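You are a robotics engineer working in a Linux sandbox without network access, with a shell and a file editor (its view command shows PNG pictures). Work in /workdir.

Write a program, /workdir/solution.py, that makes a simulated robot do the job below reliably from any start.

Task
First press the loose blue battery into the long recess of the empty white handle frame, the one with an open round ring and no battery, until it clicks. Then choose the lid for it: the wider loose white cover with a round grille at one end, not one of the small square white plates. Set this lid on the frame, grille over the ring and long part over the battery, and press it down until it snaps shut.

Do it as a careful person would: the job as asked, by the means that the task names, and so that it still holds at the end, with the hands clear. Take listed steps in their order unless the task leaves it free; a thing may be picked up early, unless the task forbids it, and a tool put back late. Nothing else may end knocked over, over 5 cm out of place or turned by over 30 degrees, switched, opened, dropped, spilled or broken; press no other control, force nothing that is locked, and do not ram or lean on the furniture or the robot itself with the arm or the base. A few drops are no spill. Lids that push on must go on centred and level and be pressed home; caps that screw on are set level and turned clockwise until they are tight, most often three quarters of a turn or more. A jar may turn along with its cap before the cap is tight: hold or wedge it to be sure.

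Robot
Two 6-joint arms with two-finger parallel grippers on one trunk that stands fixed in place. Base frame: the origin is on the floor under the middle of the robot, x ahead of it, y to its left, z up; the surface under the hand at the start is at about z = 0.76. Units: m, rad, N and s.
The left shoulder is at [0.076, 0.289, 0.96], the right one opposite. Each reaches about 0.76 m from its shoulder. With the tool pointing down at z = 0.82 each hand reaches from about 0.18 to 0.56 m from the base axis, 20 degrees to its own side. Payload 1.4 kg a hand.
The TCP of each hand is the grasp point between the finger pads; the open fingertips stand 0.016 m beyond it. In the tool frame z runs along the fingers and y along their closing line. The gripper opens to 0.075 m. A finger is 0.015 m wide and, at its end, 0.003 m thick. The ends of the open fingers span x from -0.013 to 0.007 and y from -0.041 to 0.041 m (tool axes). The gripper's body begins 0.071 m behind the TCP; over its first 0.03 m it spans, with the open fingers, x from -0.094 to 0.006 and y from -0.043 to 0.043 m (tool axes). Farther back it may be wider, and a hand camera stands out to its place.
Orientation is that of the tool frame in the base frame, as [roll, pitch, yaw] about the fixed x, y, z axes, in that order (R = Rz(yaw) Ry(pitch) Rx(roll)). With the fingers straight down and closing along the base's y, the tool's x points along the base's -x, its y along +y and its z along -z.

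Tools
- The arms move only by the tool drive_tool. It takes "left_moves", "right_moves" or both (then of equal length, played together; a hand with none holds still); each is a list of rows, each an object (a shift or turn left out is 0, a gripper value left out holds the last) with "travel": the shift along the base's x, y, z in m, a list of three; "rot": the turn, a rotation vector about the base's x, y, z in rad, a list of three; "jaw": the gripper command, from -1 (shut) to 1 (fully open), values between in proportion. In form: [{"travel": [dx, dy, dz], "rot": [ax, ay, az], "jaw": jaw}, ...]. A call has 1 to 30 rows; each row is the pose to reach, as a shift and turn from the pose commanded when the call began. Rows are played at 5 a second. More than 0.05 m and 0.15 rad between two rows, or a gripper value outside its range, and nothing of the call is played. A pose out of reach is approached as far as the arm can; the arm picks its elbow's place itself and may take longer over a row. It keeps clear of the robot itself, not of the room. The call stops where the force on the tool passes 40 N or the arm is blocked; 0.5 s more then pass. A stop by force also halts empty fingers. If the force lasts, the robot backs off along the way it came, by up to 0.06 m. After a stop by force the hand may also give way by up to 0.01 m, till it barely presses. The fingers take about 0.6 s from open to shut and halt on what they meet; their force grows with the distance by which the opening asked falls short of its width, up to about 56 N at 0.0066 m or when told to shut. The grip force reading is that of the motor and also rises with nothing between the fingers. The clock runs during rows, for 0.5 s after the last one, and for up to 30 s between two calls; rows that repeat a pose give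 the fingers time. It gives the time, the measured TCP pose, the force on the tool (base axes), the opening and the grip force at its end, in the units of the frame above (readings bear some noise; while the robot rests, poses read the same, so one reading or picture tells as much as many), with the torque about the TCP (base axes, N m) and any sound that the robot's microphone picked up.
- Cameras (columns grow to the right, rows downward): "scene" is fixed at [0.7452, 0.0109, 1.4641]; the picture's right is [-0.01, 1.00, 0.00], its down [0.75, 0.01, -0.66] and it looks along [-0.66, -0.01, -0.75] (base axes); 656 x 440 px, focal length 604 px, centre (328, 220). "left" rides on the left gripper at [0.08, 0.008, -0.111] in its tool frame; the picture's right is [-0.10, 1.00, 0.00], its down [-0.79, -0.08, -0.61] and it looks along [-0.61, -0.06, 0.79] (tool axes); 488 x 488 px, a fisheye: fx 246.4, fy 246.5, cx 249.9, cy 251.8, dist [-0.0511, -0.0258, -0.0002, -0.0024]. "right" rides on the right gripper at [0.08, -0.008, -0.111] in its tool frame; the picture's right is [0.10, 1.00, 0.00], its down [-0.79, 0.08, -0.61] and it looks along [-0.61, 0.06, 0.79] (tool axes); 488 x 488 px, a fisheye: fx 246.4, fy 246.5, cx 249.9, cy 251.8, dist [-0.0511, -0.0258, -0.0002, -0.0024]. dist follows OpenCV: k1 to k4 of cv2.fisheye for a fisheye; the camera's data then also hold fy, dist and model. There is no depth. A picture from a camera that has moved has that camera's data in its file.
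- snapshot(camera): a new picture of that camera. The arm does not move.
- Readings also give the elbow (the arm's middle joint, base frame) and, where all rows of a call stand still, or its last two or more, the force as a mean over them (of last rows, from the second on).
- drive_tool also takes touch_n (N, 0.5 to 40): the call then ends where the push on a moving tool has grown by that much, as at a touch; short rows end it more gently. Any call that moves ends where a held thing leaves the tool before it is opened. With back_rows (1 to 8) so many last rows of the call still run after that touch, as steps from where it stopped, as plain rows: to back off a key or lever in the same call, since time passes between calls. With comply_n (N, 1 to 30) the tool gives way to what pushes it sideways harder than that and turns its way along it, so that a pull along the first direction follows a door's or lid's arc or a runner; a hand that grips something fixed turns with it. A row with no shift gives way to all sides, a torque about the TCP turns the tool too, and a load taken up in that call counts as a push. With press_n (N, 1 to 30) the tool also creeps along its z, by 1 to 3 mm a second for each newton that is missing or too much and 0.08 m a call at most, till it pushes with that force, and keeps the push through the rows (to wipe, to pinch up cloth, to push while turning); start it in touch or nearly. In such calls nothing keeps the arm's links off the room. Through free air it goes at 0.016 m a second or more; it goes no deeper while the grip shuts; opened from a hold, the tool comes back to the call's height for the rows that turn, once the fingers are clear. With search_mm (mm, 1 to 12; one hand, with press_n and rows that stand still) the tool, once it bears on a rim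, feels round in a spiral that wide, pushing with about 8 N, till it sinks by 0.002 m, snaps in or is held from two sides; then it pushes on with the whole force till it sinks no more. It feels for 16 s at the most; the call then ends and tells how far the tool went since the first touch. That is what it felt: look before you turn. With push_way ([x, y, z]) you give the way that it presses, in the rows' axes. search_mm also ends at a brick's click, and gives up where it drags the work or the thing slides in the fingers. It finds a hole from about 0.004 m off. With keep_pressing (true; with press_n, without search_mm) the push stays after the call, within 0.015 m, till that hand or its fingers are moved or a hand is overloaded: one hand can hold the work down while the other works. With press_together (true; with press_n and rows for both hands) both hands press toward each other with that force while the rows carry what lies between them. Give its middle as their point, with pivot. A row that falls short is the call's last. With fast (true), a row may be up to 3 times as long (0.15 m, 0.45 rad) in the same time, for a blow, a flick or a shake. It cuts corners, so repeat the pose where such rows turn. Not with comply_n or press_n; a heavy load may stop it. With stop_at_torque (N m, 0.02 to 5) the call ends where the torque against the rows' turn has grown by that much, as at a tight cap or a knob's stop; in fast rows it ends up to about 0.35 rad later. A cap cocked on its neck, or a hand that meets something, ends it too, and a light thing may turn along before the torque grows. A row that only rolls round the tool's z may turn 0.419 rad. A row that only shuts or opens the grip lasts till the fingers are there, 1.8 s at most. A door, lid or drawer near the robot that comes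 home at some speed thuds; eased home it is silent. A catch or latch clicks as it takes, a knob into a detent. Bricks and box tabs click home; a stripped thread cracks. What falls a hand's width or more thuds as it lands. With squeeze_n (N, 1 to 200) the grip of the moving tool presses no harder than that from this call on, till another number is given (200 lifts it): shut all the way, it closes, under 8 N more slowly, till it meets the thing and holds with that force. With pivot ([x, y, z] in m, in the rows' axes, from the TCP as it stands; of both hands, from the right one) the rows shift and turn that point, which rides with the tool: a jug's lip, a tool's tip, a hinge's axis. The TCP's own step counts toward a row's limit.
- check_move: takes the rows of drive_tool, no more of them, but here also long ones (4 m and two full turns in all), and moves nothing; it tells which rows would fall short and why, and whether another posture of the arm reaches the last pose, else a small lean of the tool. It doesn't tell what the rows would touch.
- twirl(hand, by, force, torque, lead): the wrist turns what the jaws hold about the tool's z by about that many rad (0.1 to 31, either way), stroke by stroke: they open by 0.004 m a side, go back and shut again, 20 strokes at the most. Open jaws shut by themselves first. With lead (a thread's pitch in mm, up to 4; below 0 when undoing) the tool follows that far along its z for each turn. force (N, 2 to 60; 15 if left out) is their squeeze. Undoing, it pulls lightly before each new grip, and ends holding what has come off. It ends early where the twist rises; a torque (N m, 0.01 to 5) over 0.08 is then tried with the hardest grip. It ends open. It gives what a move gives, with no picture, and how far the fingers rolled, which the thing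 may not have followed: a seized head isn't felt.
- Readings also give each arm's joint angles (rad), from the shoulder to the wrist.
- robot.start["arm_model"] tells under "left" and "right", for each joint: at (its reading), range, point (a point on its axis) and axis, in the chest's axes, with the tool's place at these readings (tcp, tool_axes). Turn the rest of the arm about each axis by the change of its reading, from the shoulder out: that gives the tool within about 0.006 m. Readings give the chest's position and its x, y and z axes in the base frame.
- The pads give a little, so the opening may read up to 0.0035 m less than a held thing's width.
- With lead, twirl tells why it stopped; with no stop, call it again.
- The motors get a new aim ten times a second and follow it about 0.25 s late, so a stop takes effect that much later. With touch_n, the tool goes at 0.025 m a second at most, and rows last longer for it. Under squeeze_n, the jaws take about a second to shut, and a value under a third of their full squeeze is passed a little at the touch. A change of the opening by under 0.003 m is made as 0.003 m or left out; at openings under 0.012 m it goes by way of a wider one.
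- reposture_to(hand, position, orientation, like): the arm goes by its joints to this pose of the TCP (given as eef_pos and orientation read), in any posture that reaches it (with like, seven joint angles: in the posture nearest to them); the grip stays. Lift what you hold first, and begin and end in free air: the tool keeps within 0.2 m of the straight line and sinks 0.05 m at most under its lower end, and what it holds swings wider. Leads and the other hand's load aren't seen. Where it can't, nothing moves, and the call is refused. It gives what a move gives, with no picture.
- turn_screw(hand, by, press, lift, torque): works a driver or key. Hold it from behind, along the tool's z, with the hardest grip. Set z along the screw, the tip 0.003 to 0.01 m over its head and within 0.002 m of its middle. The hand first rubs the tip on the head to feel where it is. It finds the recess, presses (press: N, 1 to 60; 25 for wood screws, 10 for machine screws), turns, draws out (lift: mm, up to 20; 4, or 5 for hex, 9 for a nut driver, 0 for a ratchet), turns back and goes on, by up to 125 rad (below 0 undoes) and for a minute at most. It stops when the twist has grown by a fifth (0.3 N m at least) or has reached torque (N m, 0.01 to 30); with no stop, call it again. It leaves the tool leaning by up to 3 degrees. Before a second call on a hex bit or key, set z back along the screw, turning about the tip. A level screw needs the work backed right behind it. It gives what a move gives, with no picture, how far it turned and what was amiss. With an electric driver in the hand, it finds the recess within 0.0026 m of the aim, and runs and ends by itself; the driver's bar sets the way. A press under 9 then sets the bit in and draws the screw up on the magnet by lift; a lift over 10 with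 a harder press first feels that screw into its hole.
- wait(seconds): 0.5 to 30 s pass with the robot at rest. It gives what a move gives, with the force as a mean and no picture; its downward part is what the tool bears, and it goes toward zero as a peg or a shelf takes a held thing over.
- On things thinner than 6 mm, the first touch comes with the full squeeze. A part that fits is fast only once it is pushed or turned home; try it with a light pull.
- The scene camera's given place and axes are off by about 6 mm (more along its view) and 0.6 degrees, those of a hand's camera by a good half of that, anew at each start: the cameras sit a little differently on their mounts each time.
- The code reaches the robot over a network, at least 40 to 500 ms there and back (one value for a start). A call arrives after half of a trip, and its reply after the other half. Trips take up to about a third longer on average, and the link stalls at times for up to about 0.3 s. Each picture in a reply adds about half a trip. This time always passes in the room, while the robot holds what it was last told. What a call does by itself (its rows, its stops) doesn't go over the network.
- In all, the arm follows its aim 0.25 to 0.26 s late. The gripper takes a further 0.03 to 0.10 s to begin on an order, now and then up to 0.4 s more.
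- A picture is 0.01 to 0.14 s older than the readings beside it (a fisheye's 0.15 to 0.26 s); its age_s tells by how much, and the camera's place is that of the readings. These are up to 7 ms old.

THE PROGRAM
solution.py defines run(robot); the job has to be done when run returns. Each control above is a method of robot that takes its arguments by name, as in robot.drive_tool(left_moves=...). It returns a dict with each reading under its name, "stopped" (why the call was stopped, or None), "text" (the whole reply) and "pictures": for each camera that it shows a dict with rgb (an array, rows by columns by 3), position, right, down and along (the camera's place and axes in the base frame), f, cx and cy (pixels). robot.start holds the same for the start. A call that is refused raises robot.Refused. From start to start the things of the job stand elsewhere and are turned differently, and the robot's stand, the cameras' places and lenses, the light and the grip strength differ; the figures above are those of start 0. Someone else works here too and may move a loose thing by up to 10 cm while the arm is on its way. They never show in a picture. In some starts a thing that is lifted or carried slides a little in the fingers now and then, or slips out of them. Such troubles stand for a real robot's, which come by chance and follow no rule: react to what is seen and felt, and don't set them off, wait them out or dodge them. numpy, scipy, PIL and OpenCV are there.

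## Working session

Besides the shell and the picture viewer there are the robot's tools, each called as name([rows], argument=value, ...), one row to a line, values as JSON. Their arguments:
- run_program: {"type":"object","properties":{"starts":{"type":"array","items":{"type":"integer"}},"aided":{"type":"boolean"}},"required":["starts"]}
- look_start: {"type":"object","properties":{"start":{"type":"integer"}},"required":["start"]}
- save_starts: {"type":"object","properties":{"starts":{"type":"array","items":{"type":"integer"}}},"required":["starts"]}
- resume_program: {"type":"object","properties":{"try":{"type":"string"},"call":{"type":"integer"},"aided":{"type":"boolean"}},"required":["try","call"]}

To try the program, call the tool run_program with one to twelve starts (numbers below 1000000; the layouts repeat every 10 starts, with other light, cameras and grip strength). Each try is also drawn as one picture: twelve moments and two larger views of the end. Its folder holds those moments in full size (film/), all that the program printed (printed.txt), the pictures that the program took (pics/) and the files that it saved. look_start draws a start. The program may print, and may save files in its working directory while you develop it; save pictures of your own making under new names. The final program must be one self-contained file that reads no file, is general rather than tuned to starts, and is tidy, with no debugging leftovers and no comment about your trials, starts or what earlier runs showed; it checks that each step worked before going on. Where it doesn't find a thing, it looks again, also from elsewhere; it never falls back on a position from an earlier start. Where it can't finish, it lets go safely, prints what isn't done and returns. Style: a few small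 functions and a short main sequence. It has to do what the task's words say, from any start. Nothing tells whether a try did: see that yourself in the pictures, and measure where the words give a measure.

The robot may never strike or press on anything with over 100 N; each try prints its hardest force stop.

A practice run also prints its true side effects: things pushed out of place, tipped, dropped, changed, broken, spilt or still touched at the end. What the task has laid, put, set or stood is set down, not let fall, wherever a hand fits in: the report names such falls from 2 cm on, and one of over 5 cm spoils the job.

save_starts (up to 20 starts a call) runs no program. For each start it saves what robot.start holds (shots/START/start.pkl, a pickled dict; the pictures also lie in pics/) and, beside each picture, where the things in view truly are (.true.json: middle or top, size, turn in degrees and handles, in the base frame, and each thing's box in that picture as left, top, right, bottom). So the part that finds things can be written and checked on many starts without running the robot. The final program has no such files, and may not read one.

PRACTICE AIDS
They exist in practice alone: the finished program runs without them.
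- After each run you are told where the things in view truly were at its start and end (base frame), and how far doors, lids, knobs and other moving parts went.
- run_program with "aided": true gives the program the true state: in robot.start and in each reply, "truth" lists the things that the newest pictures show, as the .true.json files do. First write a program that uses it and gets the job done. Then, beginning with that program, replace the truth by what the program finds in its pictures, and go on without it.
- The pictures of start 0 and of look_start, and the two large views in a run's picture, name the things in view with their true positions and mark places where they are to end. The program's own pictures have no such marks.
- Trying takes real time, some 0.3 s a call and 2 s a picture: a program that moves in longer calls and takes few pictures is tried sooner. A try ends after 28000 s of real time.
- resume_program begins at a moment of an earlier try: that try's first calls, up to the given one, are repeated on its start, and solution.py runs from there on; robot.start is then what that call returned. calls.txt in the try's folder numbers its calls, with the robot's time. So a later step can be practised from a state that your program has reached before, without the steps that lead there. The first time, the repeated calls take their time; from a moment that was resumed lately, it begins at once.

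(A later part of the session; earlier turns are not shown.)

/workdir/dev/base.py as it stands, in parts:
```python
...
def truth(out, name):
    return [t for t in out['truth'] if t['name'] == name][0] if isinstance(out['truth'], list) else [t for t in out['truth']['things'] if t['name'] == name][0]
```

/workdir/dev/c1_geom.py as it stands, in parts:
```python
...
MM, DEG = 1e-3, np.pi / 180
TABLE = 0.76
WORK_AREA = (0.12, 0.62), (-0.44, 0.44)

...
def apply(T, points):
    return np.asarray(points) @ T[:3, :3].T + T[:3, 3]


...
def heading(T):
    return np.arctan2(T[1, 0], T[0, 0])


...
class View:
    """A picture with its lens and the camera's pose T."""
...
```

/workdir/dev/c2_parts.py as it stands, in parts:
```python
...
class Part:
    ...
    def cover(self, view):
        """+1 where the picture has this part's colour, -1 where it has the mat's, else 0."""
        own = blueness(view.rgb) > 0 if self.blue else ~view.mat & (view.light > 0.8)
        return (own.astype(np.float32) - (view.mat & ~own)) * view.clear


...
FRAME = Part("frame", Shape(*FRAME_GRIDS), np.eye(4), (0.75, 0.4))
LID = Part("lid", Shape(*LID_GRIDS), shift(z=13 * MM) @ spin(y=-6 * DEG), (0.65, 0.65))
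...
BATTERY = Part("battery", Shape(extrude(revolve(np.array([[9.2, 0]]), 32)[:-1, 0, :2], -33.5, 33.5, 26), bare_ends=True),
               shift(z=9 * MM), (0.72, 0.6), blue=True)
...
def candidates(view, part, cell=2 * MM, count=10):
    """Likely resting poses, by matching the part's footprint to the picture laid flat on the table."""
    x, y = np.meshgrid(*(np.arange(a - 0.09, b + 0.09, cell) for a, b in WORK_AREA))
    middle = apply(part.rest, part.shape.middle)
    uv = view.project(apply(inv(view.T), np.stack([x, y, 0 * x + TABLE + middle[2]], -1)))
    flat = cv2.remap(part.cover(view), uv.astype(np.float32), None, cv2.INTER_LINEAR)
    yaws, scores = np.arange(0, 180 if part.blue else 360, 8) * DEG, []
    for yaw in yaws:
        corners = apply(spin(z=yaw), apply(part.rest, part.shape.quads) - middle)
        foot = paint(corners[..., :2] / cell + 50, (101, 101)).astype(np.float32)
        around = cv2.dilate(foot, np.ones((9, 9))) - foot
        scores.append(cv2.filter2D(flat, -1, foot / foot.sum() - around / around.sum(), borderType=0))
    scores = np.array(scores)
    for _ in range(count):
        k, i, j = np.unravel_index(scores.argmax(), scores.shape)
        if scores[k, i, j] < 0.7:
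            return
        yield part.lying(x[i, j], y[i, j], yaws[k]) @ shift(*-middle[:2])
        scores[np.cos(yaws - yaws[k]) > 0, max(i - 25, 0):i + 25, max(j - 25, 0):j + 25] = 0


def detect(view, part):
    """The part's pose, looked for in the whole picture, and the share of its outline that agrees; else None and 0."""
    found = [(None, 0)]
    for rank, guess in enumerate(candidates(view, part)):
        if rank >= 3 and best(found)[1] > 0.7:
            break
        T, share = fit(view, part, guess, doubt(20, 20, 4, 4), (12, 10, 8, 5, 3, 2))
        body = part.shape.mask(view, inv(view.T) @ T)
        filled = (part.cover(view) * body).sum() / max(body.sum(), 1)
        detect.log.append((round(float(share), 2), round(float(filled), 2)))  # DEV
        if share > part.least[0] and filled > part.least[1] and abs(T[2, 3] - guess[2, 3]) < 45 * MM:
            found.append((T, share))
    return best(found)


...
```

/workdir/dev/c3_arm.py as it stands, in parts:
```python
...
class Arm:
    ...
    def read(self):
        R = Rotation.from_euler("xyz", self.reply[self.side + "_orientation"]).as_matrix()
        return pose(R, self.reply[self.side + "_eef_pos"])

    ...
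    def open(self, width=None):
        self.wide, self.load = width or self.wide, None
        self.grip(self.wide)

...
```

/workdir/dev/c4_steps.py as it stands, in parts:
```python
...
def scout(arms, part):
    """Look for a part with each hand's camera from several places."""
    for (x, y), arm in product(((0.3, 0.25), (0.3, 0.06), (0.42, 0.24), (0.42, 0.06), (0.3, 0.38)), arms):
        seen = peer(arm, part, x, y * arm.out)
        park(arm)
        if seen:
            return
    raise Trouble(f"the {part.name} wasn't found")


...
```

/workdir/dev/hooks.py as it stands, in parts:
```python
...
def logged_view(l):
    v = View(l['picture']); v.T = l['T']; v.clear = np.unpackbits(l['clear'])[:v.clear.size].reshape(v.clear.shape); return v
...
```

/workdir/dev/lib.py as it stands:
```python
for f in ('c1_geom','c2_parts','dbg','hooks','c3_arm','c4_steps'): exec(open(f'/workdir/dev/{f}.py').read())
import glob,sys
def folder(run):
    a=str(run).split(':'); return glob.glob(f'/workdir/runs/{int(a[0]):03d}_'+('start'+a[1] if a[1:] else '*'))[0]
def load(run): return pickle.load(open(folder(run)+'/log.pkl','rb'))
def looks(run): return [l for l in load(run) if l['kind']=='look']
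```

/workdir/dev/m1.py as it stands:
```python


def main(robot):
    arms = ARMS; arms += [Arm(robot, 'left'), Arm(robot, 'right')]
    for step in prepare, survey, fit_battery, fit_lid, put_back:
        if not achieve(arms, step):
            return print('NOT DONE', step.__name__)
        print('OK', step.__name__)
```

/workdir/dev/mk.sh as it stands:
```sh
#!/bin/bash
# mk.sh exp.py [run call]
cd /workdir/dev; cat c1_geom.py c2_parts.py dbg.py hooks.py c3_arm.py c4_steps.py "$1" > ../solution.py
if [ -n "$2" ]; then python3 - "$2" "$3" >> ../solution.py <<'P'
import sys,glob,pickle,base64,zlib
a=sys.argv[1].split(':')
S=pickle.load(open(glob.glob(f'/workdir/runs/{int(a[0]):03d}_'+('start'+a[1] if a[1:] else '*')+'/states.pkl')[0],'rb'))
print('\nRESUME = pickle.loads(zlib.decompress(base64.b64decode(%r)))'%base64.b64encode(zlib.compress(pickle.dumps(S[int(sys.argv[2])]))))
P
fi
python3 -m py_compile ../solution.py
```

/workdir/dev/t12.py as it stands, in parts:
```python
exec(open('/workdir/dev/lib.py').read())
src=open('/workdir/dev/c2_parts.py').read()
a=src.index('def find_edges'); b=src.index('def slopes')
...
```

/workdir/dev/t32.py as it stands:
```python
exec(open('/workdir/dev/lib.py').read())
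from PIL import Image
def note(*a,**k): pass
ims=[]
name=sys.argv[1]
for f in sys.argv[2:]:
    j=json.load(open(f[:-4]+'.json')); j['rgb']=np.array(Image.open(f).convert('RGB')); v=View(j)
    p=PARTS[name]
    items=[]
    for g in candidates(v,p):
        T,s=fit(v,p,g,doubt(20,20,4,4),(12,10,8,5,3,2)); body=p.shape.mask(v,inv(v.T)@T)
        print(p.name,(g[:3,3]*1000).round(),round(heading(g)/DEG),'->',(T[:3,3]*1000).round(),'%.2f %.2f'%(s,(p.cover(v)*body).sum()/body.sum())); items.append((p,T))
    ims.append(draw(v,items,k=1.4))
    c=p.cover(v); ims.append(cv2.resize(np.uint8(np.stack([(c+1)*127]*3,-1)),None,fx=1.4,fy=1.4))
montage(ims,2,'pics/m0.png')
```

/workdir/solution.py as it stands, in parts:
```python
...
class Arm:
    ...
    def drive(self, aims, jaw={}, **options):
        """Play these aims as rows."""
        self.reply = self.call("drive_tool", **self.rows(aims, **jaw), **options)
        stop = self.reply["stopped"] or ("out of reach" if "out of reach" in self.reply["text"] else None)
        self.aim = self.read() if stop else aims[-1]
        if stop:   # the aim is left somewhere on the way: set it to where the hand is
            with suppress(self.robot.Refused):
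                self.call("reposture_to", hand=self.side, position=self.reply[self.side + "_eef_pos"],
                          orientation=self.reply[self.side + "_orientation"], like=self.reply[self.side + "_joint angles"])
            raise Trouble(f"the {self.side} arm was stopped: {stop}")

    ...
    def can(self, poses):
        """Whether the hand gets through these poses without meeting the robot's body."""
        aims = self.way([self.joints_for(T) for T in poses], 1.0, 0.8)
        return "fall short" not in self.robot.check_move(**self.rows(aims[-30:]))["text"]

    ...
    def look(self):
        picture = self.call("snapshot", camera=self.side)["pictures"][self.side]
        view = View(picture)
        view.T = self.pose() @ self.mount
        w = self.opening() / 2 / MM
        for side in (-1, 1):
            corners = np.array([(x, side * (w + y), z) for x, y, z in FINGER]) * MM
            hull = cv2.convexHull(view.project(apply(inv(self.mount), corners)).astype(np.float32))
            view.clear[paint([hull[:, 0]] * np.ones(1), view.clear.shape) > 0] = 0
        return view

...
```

View /workdir/runs/071_start107/film.png

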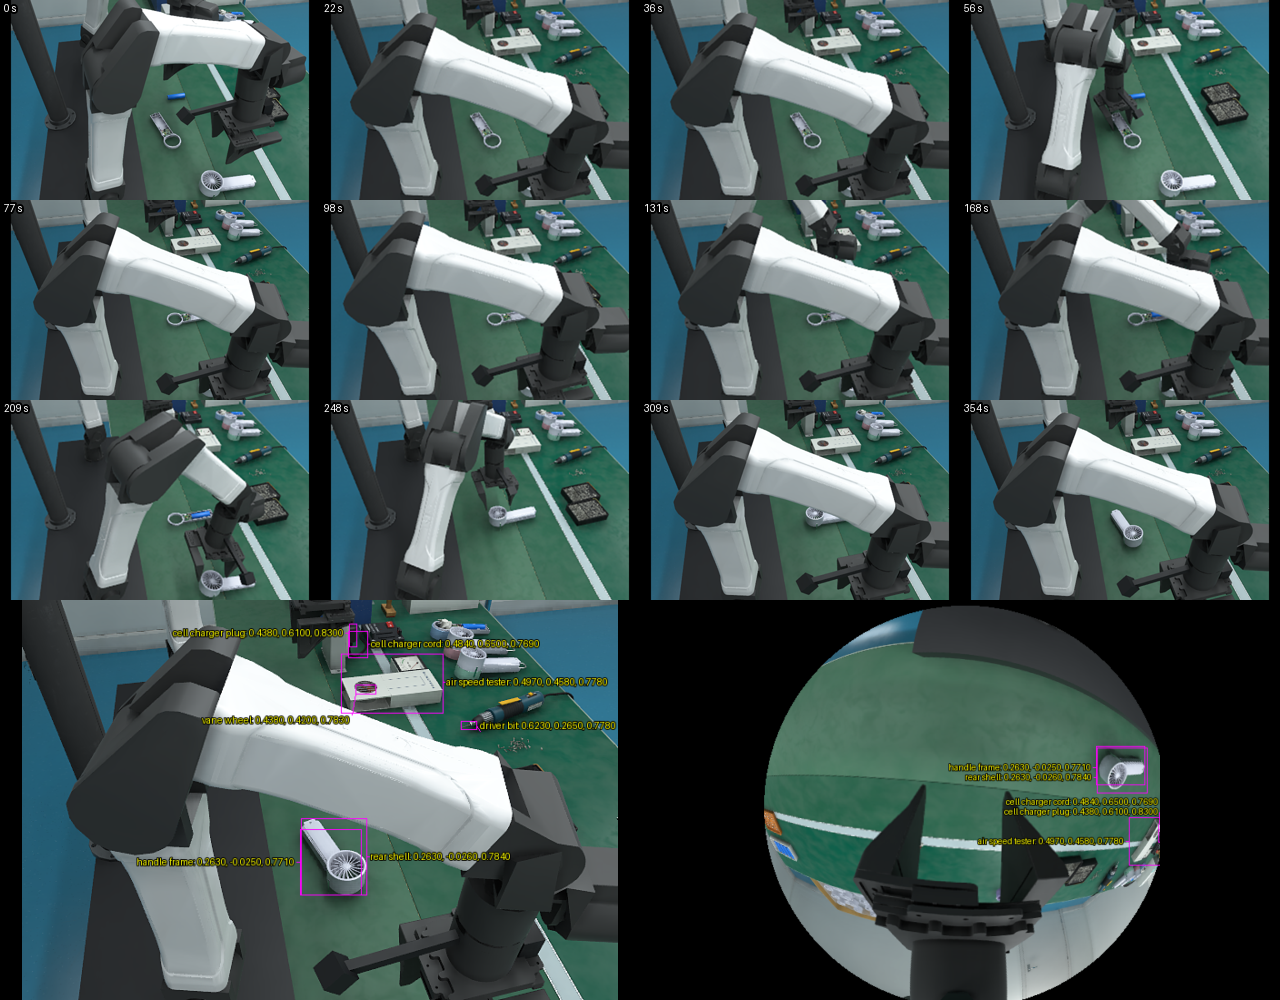

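```bash
cd /workdir; cp solution.py dev/final_v1.py; ls runs/071_start107 runs/071_start107/film; awk '{print $1,$2,$4}' runs/071_start107/calls.txt | tr '\n' ';' | sed 's/drive_tool/d/g; s/snapshot/S/g; s/check_move/C/g'; ls runs/071_start107/pics | grep scene.png | tr '\n' ' '
```

```text
runs/071_start107:
calls.txt
film
film.png
pics
printed.txt
solution.py

runs/071_start107/film:
00_0s.png
01_22s.png
02_36s.png
03_56s.png
04_77s.png
05_98s.png
06_131s.png
07_168s.png
08_209s.png
09_248s.png
10_309s.png
11_354s.png
1 3.4 d;2 3.6 S;3 5.9 d;4 6.2 S;5 6.7 S;6 10.8 d;7 11.1 S;8 14.9 d;9 18.1 d;10 18.4 S;11 22.2 d;12 22.5 S;13 23.6 S;14 26.6 d;15 26.9 S;16 29.5 d;17 32.4 d;18 32.7 S;19 36.0 d;20 38.0 d;21 38.3 S;22 41.3 d;23 43.3 C;24 45.1 d;25 49.3 d;26 49.6 S;27 53.2 d;28 53.5 S;29 56.3 d;30 56.6 S;31 59.8 d;32 65.0 d;33 66.4 d;34 67.6 d;35 69.8 d;36 71.6 d;37 73.2 d;38 76.9 d;39 77.2 S;40 80.1 d;41 80.4 S;42 83.8 d;43 86.4 S;44 89.5 d;45 89.8 S;46 93.0 d;47 95.0 d;48 95.3 S;49 98.4 d;50 101.4 d;51 101.7 S;52 105.7 d;53 107.9 d;54 108.2 S;55 110.9 d;56 113.6 d;57 113.9 S;58 117.2 d;59 119.2 d;60 119.5 S;61 122.4 d;62 123.2 C;63 125.0 d;64 128.0 d;65 128.3 S;66 131.5 d;67 131.8 S;68 134.6 d;69 134.9 S;70 136.9 d;71 139.9 d;72 142.9 d;73 143.2 S;74 146.8 d;75 147.1 S;76 149.1 d;77 149.4 S;78 151.5 d;79 151.8 S;80 153.8 d;81 154.1 S;82 156.5 d;83 156.8 S;84 159.0 d;85 159.3 S;86 161.3 d;87 161.6 S;88 163.6 d;89 166.0 d;90 167.8 d;91 169.8 d;92 170.2 S;93 172.2 d;94 172.5 S;95 174.5 d;96 176.1 d;97 177.7 d;98 179.3 d;99 181.1 d;100 182.7 d;101 186.1 d;102 186.4 S;103 189.5 d;104 189.8 S;105 192.9 d;106 194.9 d;107 195.2 S;108 198.1 d;109 199.4 C;110 201.2 d;111 205.0 d;112 205.3 S;113 208.7 d;114 209.0 S;115 211.8 d;116 212.1 S;117 215.1 d;118 218.5 d;119 222.3 d;120 222.6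 S;121 227.6 d;122 227.9 S;123 230.2 d;124 230.4 S;125 232.7 d;126 233.0 S;127 235.3 d;128 237.3 d;129 239.1 d;130 240.9 d;131 242.7 d;132 244.8 d;133 246.6 d;134 248.0 d;135 252.0 d;136 252.3 C;137 253.9 d;138 255.9 d;139 259.8 d;140 260.0 S;141 264.2 d;142 264.5 S;143 268.5 d;144 268.8 S;145 271.6 d;146 275.2 d;147 278.9 d;148 279.1 S;149 282.4 d;150 288.9 d;151 290.9 d;152 292.3 d;153 295.7 d;154 298.5 d;155 299.7 d;156 302.2 d;157 304.0 d;158 305.4 d;159 308.8 d;160 309.1 S;161 312.3 d;162 312.6 S;163 315.7 d;164 319.2 C;165 321.0 d;166 324.8 d;167 325.1 S;168 328.6 d;169 328.8 S;170 331.6 d;171 331.9 S;172 335.4 d;173 340.7 d;174 342.9 d;175 345.3 d;176 347.1 d;177 348.7 d;178 353.3 d;179 353.6 S;000_scene.png 006_scene.png 015_scene.png 016_scene.png 050_scene.png 055_scene.png 125_scene.png 191_scene.png 212_scene.png 
```

```bash
cd /workdir; ls runs/071_start107/pics | grep png | sed -n 1,40p | tr '\n' ' '; python3 dev/t32.py frame runs/071_start107/pics/050_scene.png runs/071_start107/pics/052_left.png
```

```text
000_left.png 000_right.png 000_scene.png 002_left.png 005_right.png 006_scene.png 008_left.png 012_right.png 015_scene.png 016_scene.png 018_left.png 022_left.png 026_right.png 033_right.png 035_right.png 038_right.png 050_scene.png 052_left.png 055_scene.png 057_left.png 061_right.png 065_left.png 069_left.png 073_left.png 076_right.png 082_left.png 085_left.png 087_left.png 092_left.png 094_left.png 097_left.png 099_left.png 101_left.png 103_left.png 106_left.png 108_left.png 114_left.png 116_left.png 125_scene.png 127_left.png frame [367. 494. 760.] 176 -> [364. 491. 754.] 0.24 0.26
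frame [611. 384. 760.] 0 -> [616. 384. 762.] 0.14 0.32
frame [564. 346. 760.] -104 -> [566. 348. 764.] 0.17 0.32
frame [293.   8. 760.] 176 -> [293.   6. 757.] 0.68 0.68
frame [627. 486. 760.] 0 -> [619. 489. 763.] 0.04 0.45
frame [697. 141. 760.] 80 -> [701. 133. 759.] 0.22 0.55
frame [616. 480. 760.] 64 -> [620. 483. 763.] 0.18 0.13
frame [413. 527. 760.] 80 -> [410. 524. 752.] 0.24 0.41
frame [628. 209. 760.] 72 -> [631. 201. 755.] 0.08 0.48
frame [659. 155. 760.] -24 -> [658. 152. 755.] 0.29 0.51
frame [522. 201. 760.] -88 -> [551. 196. 738.] 0.60 0.49
frame [ 523. -399.  760.] 96 -> [ 526. -399.  759.] 0.17 0.23
frame [522. 349. 760.] 88 -> [548. 362. 739.] 0.72 0.40
frame [471. -13. 760.] -8 -> [477.   2. 766.] 0.45 0.24
frame [ 519. -143.  760.] 96 -> [ 524. -146.  756.] 0.38 0.23
frame [ 534. -549.  760.] -88 -> [ 541. -546.  755.] 0.29 0.26
frame [ 530. -283.  760.] -88 -> [ 543. -283.  750.] 0.63 0.28
frame [ 521. -299.  760.] 96 -> [ 528. -298.  755.] 0.36 0.22
frame [524. 149. 760.] -88 -> [553. 142. 737.] 0.60 0.44
frame [ 532. -201.  760.] 88 -> [ 547. -195.  747.] 0.58 0.26Traceback (most recent call last):
  File "/workdir/dev/t32.py", line 15, in <module>
    montage(ims,2,'pics/m0.png')
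    ~~~~~~~^^^^^^^^^^^^^^^^^^^^^
  File "<string>", line 19, in montage
    return _nx.concatenate(arrs, 0, dtype=dtype, casting=casting)
           ~~~~~~~~~~~~~~~^^^^^^^^^^^^^^^^^^^^^^^^^^^^^^^^^^^^^^^
ValueError: all the input array dimensions except for the concatenation axis must match exactly, but along dimension 1, the array at index 0 has size 1836 and the array at index 1 has size 1366
```

```bash
cd /workdir; python3 dev/t32.py frame runs/071_start107/pics/052_left.png runs/071_start107/pics/057_left.png | tail -10
```

```text
frame [524. 201. 760.] -88 -> [551. 196. 738.] 0.56 0.50
frame [ 525. -367.  760.] 96 -> [ 527. -368.  758.] 0.25 0.26
frame [522. 353. 760.] 88 -> [548. 363. 739.] 0.70 0.42
frame [ 534. -503.  760.] -88 -> [ 542. -502.  755.] 0.38 0.33
frame [471. -13. 760.] -8 -> [478.   3. 766.] 0.44 0.22
frame [524. 149. 760.] -88 -> [553. 142. 737.] 0.59 0.45
frame [524. 301. 760.] 88 -> [553. 299. 735.] 0.57 0.51
frame [ 532. -303.  760.] -88 -> [ 543. -305.  751.] 0.65 0.30
frame [530. -99. 760.] 88 -> [ 543. -100.  749.] 0.55 0.29
frame [ 534. -317.  760.] 88 -> [ 549. -310.  748.] 0.52 0.24
```

View /workdir/pics/m0.png

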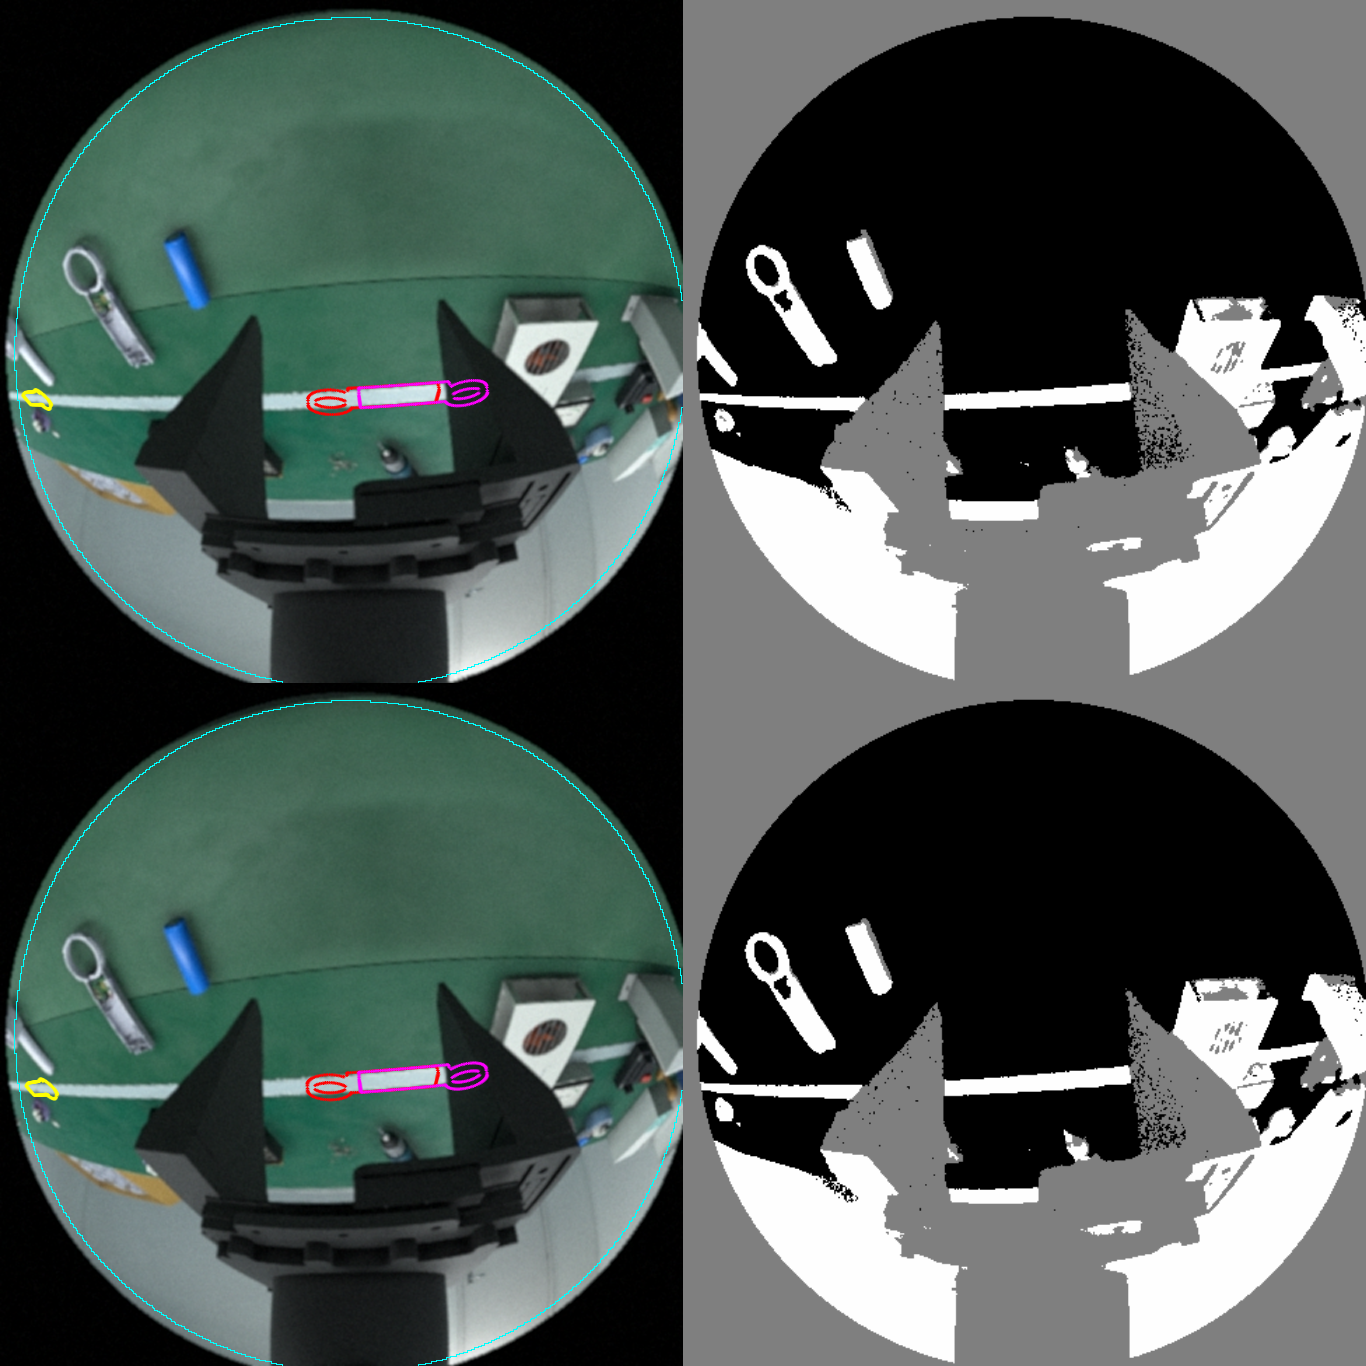

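```bash
cd /workdir; ls runs/071_start101/pics | grep png | sed -n 1,30p | tr '\n' ' '; echo; awk '{print $1,$2,$4}' runs/071_start101/calls.txt | head -45 | tr '\n' ';' | sed 's/drive_tool/d/g; s/snapshot/S/g; s/check_move/C/g'; echo; cat > dev/t35.py <<'E'
exec(open('/workdir/dev/lib.py').read())
from PIL import Image
def note(*a,**k): pass
name=sys.argv[1]
for f in sys.argv[2:]:
    j=json.load(open(f[:-4]+'.json')); j['rgb']=np.array(Image.open(f).convert('RGB')); v=View(j)
    T,s=detect(v,PARTS[name]); print(f[-14:],None if T is None else ((T[:3,3]*1000).round(),round(heading(T)/DEG)),detect.log); detect.log.clear()
E
python3 dev/t35.py frame $(ls runs/071_start101/pics/*.png | sed -n 6,22p); cat runs/071_start101/pics/000_scene.json | head -c 300
```

```text
000_left.png 000_right.png 000_scene.png 002_left.png 005_right.png 006_scene.png 008_left.png 012_right.png 016_left.png 020_right.png 022_scene.png 024_left.png 027_scene.png 029_left.png 033_left.png 037_right.png 039_scene.png 041_left.png 044_scene.png 046_left.png 050_left.png 054_right.png 064_right.png 066_right.png 069_right.png 080_scene.png 082_left.png 088_left.png 091_left.png 093_left.png 
1 2.6 d;2 2.7 S;3 5.3 d;4 5.4 S;5 5.5 S;6 8.1 d;7 8.2 S;8 10.8 d;9 12.6 d;10 12.7 S;11 15.3 d;12 18.2 d;13 18.3 S;14 21.6 d;15 24.6 d;16 24.6 S;17 28.1 d;18 28.2 S;19 30.8 d;20 30.8 S;21 33.5 d;22 33.5 S;23 36.0 d;24 36.0 S;25 38.4 d;26 41.4 d;27 41.5 S;28 44.9 d;29 47.9 d;30 47.9 S;31 51.2 d;32 51.3 S;33 53.8 d;34 53.9 S;35 56.5 d;36 56.5 S;37 59.1 d;38 59.1 S;39 61.8 d;40 64.7 d;41 64.8 S;42 67.7 d;43 69.5 d;44 69.5 S;45 72.2 d;
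/006_scene.png None [(0.26, 0.11), (0.48, 0.33), (0.21, 0.32), (0.36, 0.45), (0.74, 0.52), (0.25, 0.26), (0.24, 0.27), (0.23, 0.26), (0.31, 0.78), (0.23, 0.32)]
s/008_left.png (array([299.,  42., 759.]), 33) [(0.88, 0.73), (0.76, 0.39), (0.46, 0.28)]
/012_right.png (array([321.,  41., 768.]), 40) [(0.37, 0.28), (0.93, 0.6), (0.56, 0.48)]
s/016_left.png (array([311.,  25., 768.]), 35) [(1.0, 0.78), (0.58, 0.55), (0.3, 0.24)]
/020_right.png (array([316.,  61., 774.]), 39) [(0.98, 0.8), (0.47, 0.6), (0.55, 0.42)]
/022_scene.png None [(0.26, 0.09), (0.17, 0.25), (0.25, 0.27), (0.32, 0.79), (0.36, 0.42), (0.23, 0.33), (0.23, 0.3), (0.17, 0.47), (0.25, 0.27), (0.16, -0.41)]
s/024_left.png (array([300.,  41., 759.]), 33) [(0.9, 0.7), (0.78, 0.39), (0.73, 0.41)]
/027_scene.png None [(0.27, 0.09), (0.17, 0.25), (0.26, 0.28), (0.37, 0.44), (0.22, 0.32), (0.33, 0.78), (0.24, 0.3), (0.15, 0.47), (0.34, 0.35), (0.17, -0.41)]
s/029_left.png (array([300.,  41., 758.]), 34) [(0.66, 0.46), (0.9, 0.72), (0.61, 0.45)]
s/033_left.png (array([309.,  22., 770.]), 36) [(0.52, 0.48), (0.99, 0.74), (0.32, 0.26)]
/037_right.png (array([315.,  60., 775.]), 39) [(0.97, 0.77), (0.47, 0.55), (0.7, 0.3)]
/039_scene.png None [(0.26, 0.11), (0.18, 0.29), (0.36, 0.44), (0.26, 0.28), (0.24, 0.33), (0.31, 0.78), (0.17, 0.49), (0.34, 0.35), (0.24, 0.3), (0.21, 0.44)]
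s/041_left.png (array([301.,  41., 758.]), 34) [(0.91, 0.71), (0.66, 0.34), (0.66, 0.55)]
/044_scene.png None [(0.26, 0.11), (0.15, 0.29), (0.31, 0.78), (0.26, 0.28), (0.37, 0.44), (0.18, 0.48), (0.22, 0.32), (0.24, 0.28), (0.29, 0.29), (0.19, 0.42)]
s/046_left.png (array([302.,  38., 760.]), 34) [(0.91, 0.72), (0.76, 0.44), (0.65, 0.52)]
s/050_left.png (array([303.,  38., 759.]), 34) [(0.92, 0.72), (0.61, 0.48), (0.77, 0.38)]
/054_right.png (array([321.,  43., 768.]), 40) [(0.64, 0.33), (0.97, 0.62), (0.59, 0.42)]
{"position": [0.0989, -0.6737, 1.3035], "right": [0.972, -0.2349, 0.0], "down": [-0.1128, -0.4667, -0.8772], "along": [0.206, 0.8526, -0.4802], "f": 604.4, "cx": 328.0, "cy": 220.0, "age_s": 0.091}
```

```bash
cd /workdir; cp dev/c2_parts.py /tmp/c2_old.py; python3 - <<'E'
p='dev/c2_parts.py'; s=open(p).read()
def rep(a,b):
    global s
    assert s.count(a)==1,a
    s=s.replace(a,b)
rep("    scores = np.array(scores)\n","    scores = np.array(scores) * (np.hypot(x, y) < REACH)\n")
rep('''        filled = (part.cover(view) * body).sum() / max(body.sum(), 1)
''','''        filled, in_view = ((picture * body).sum() / max(body.sum(), 1) for picture in (part.cover(view), view.clear))
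        share *= min(in_view + 0.1, 1)   # a match that is partly hidden counts for less
''')
rep("x, y = np.meshgrid(*(np.arange(a - 0.09, b + 0.09, cell) for a, b in WORK_AREA))","x, y = np.meshgrid(np.arange(0.03, REACH + 0.09, cell), np.arange(-0.53, 0.53, cell))")
open(p,'w').write(s)
p='dev/c1_geom.py'; s=open(p).read()
rep("WORK_AREA = (0.12, 0.62), (-0.44, 0.44)","REACH = 0.57   # no hand gets to a part farther from the robot's axis")
open(p,'w').write(s)
p='dev/c4_steps.py'; s=open(p).read()
rep("((0.3, 0.25), (0.3, 0.06), (0.42, 0.24), (0.42, 0.06), (0.3, 0.38))","((0.32, 0.08), (0.3, 0.25), (0.42, 0.06), (0.42, 0.24), (0.3, 0.38))")
open(p,'w').write(s)
E
grep -n WORK_AREA dev/c*.py; cat > dev/t36.py <<'E'
exec(open('/workdir/dev/lib.py').read())
note=lambda *a,**k:None
old={k:v for k,v in globals().items()}; old['WORK_AREA']=(0.12, 0.62), (-0.44, 0.44); exec(open('/tmp/c2_old.py').read(),old)
from collections import Counter
C=Counter()
for pat in sys.argv[1:]:
  for d in sorted(glob.glob('/workdir/runs/'+pat)):
    L=pickle.load(open(d+'/log.pkl','rb')); truth={}; n=0; k=-1
    for l in L:
        if l['kind']=='drive':
            for t in l['reply'].get('truth') or []: truth[t['name']]=t
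            continue
        k+=1
        if not 0.87<l['read'][2,3]<0.92 or n>=5: continue
        n+=1; v=logged_view(l)
        for p in (FRAME,LID,BATTERY):
            t=truth.get(NAMES[p.name])
            if not t: continue
            res=[]
            for f in (old['detect'],detect):
                T,s=f(v,p); res.append('none' if T is None else 'ok' if norm(apply(T,p.shape.middle)[:2]-t['centre'][:2])<0.05 else 'BAD')
                if res[-1]=='BAD': print(d[-11:],k,p.name,f is detect,apply(T,p.shape.middle).round(2),round(s,2),np.round(t['centre'],2))
            C[p.name,*res]+=1
for k in sorted(C): print(k,C[k])
E
timeout 560 python3 dev/t36.py '067*' '070*' > /tmp/a.txt & timeout 560 python3 dev/t36.py '068*' '065*4[12]' > /tmp/b.txt; wait; cat /tmp/a.txt /tmp/b.txt
```

```text
067_start53 26 frame False [0.55 0.15 0.75] 0.75 [0.37 0.   0.77]
067_start53 28 frame False [0.55 0.13 0.75] 0.83 [0.37 0.   0.77]
('battery', 'none', 'none') 15
('battery', 'ok', 'ok') 25
('frame', 'BAD', 'none') 2
('frame', 'none', 'none') 11
('frame', 'none', 'ok') 1
('frame', 'ok', 'ok') 26
('lid', 'none', 'none') 6
('lid', 'none', 'ok') 1
('lid', 'ok', 'ok') 33
068_start61 5 lid True [ 0.37 -0.23  0.79] 0.68 [ 0.44 -0.2   0.78]
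065_start41 34 battery False [0.19 0.13 0.81] 0.88 [ 0.38 -0.    0.77]
065_start41 34 battery True [0.19 0.13 0.81] 0.88 [ 0.38 -0.    0.77]
('battery', 'BAD', 'BAD') 1
('battery', 'none', 'none') 7
('battery', 'ok', 'ok') 22
('frame', 'none', 'none') 7
('frame', 'none', 'ok') 1
('frame', 'ok', 'none') 1
('frame', 'ok', 'ok') 21
('lid', 'none', 'BAD') 1
('lid', 'none', 'none') 4
('lid', 'none', 'ok') 1
('lid', 'ok', 'ok') 24
```

```bash
cd /workdir; bash dev/mk.sh m1.py
```

```text
(no output)
```

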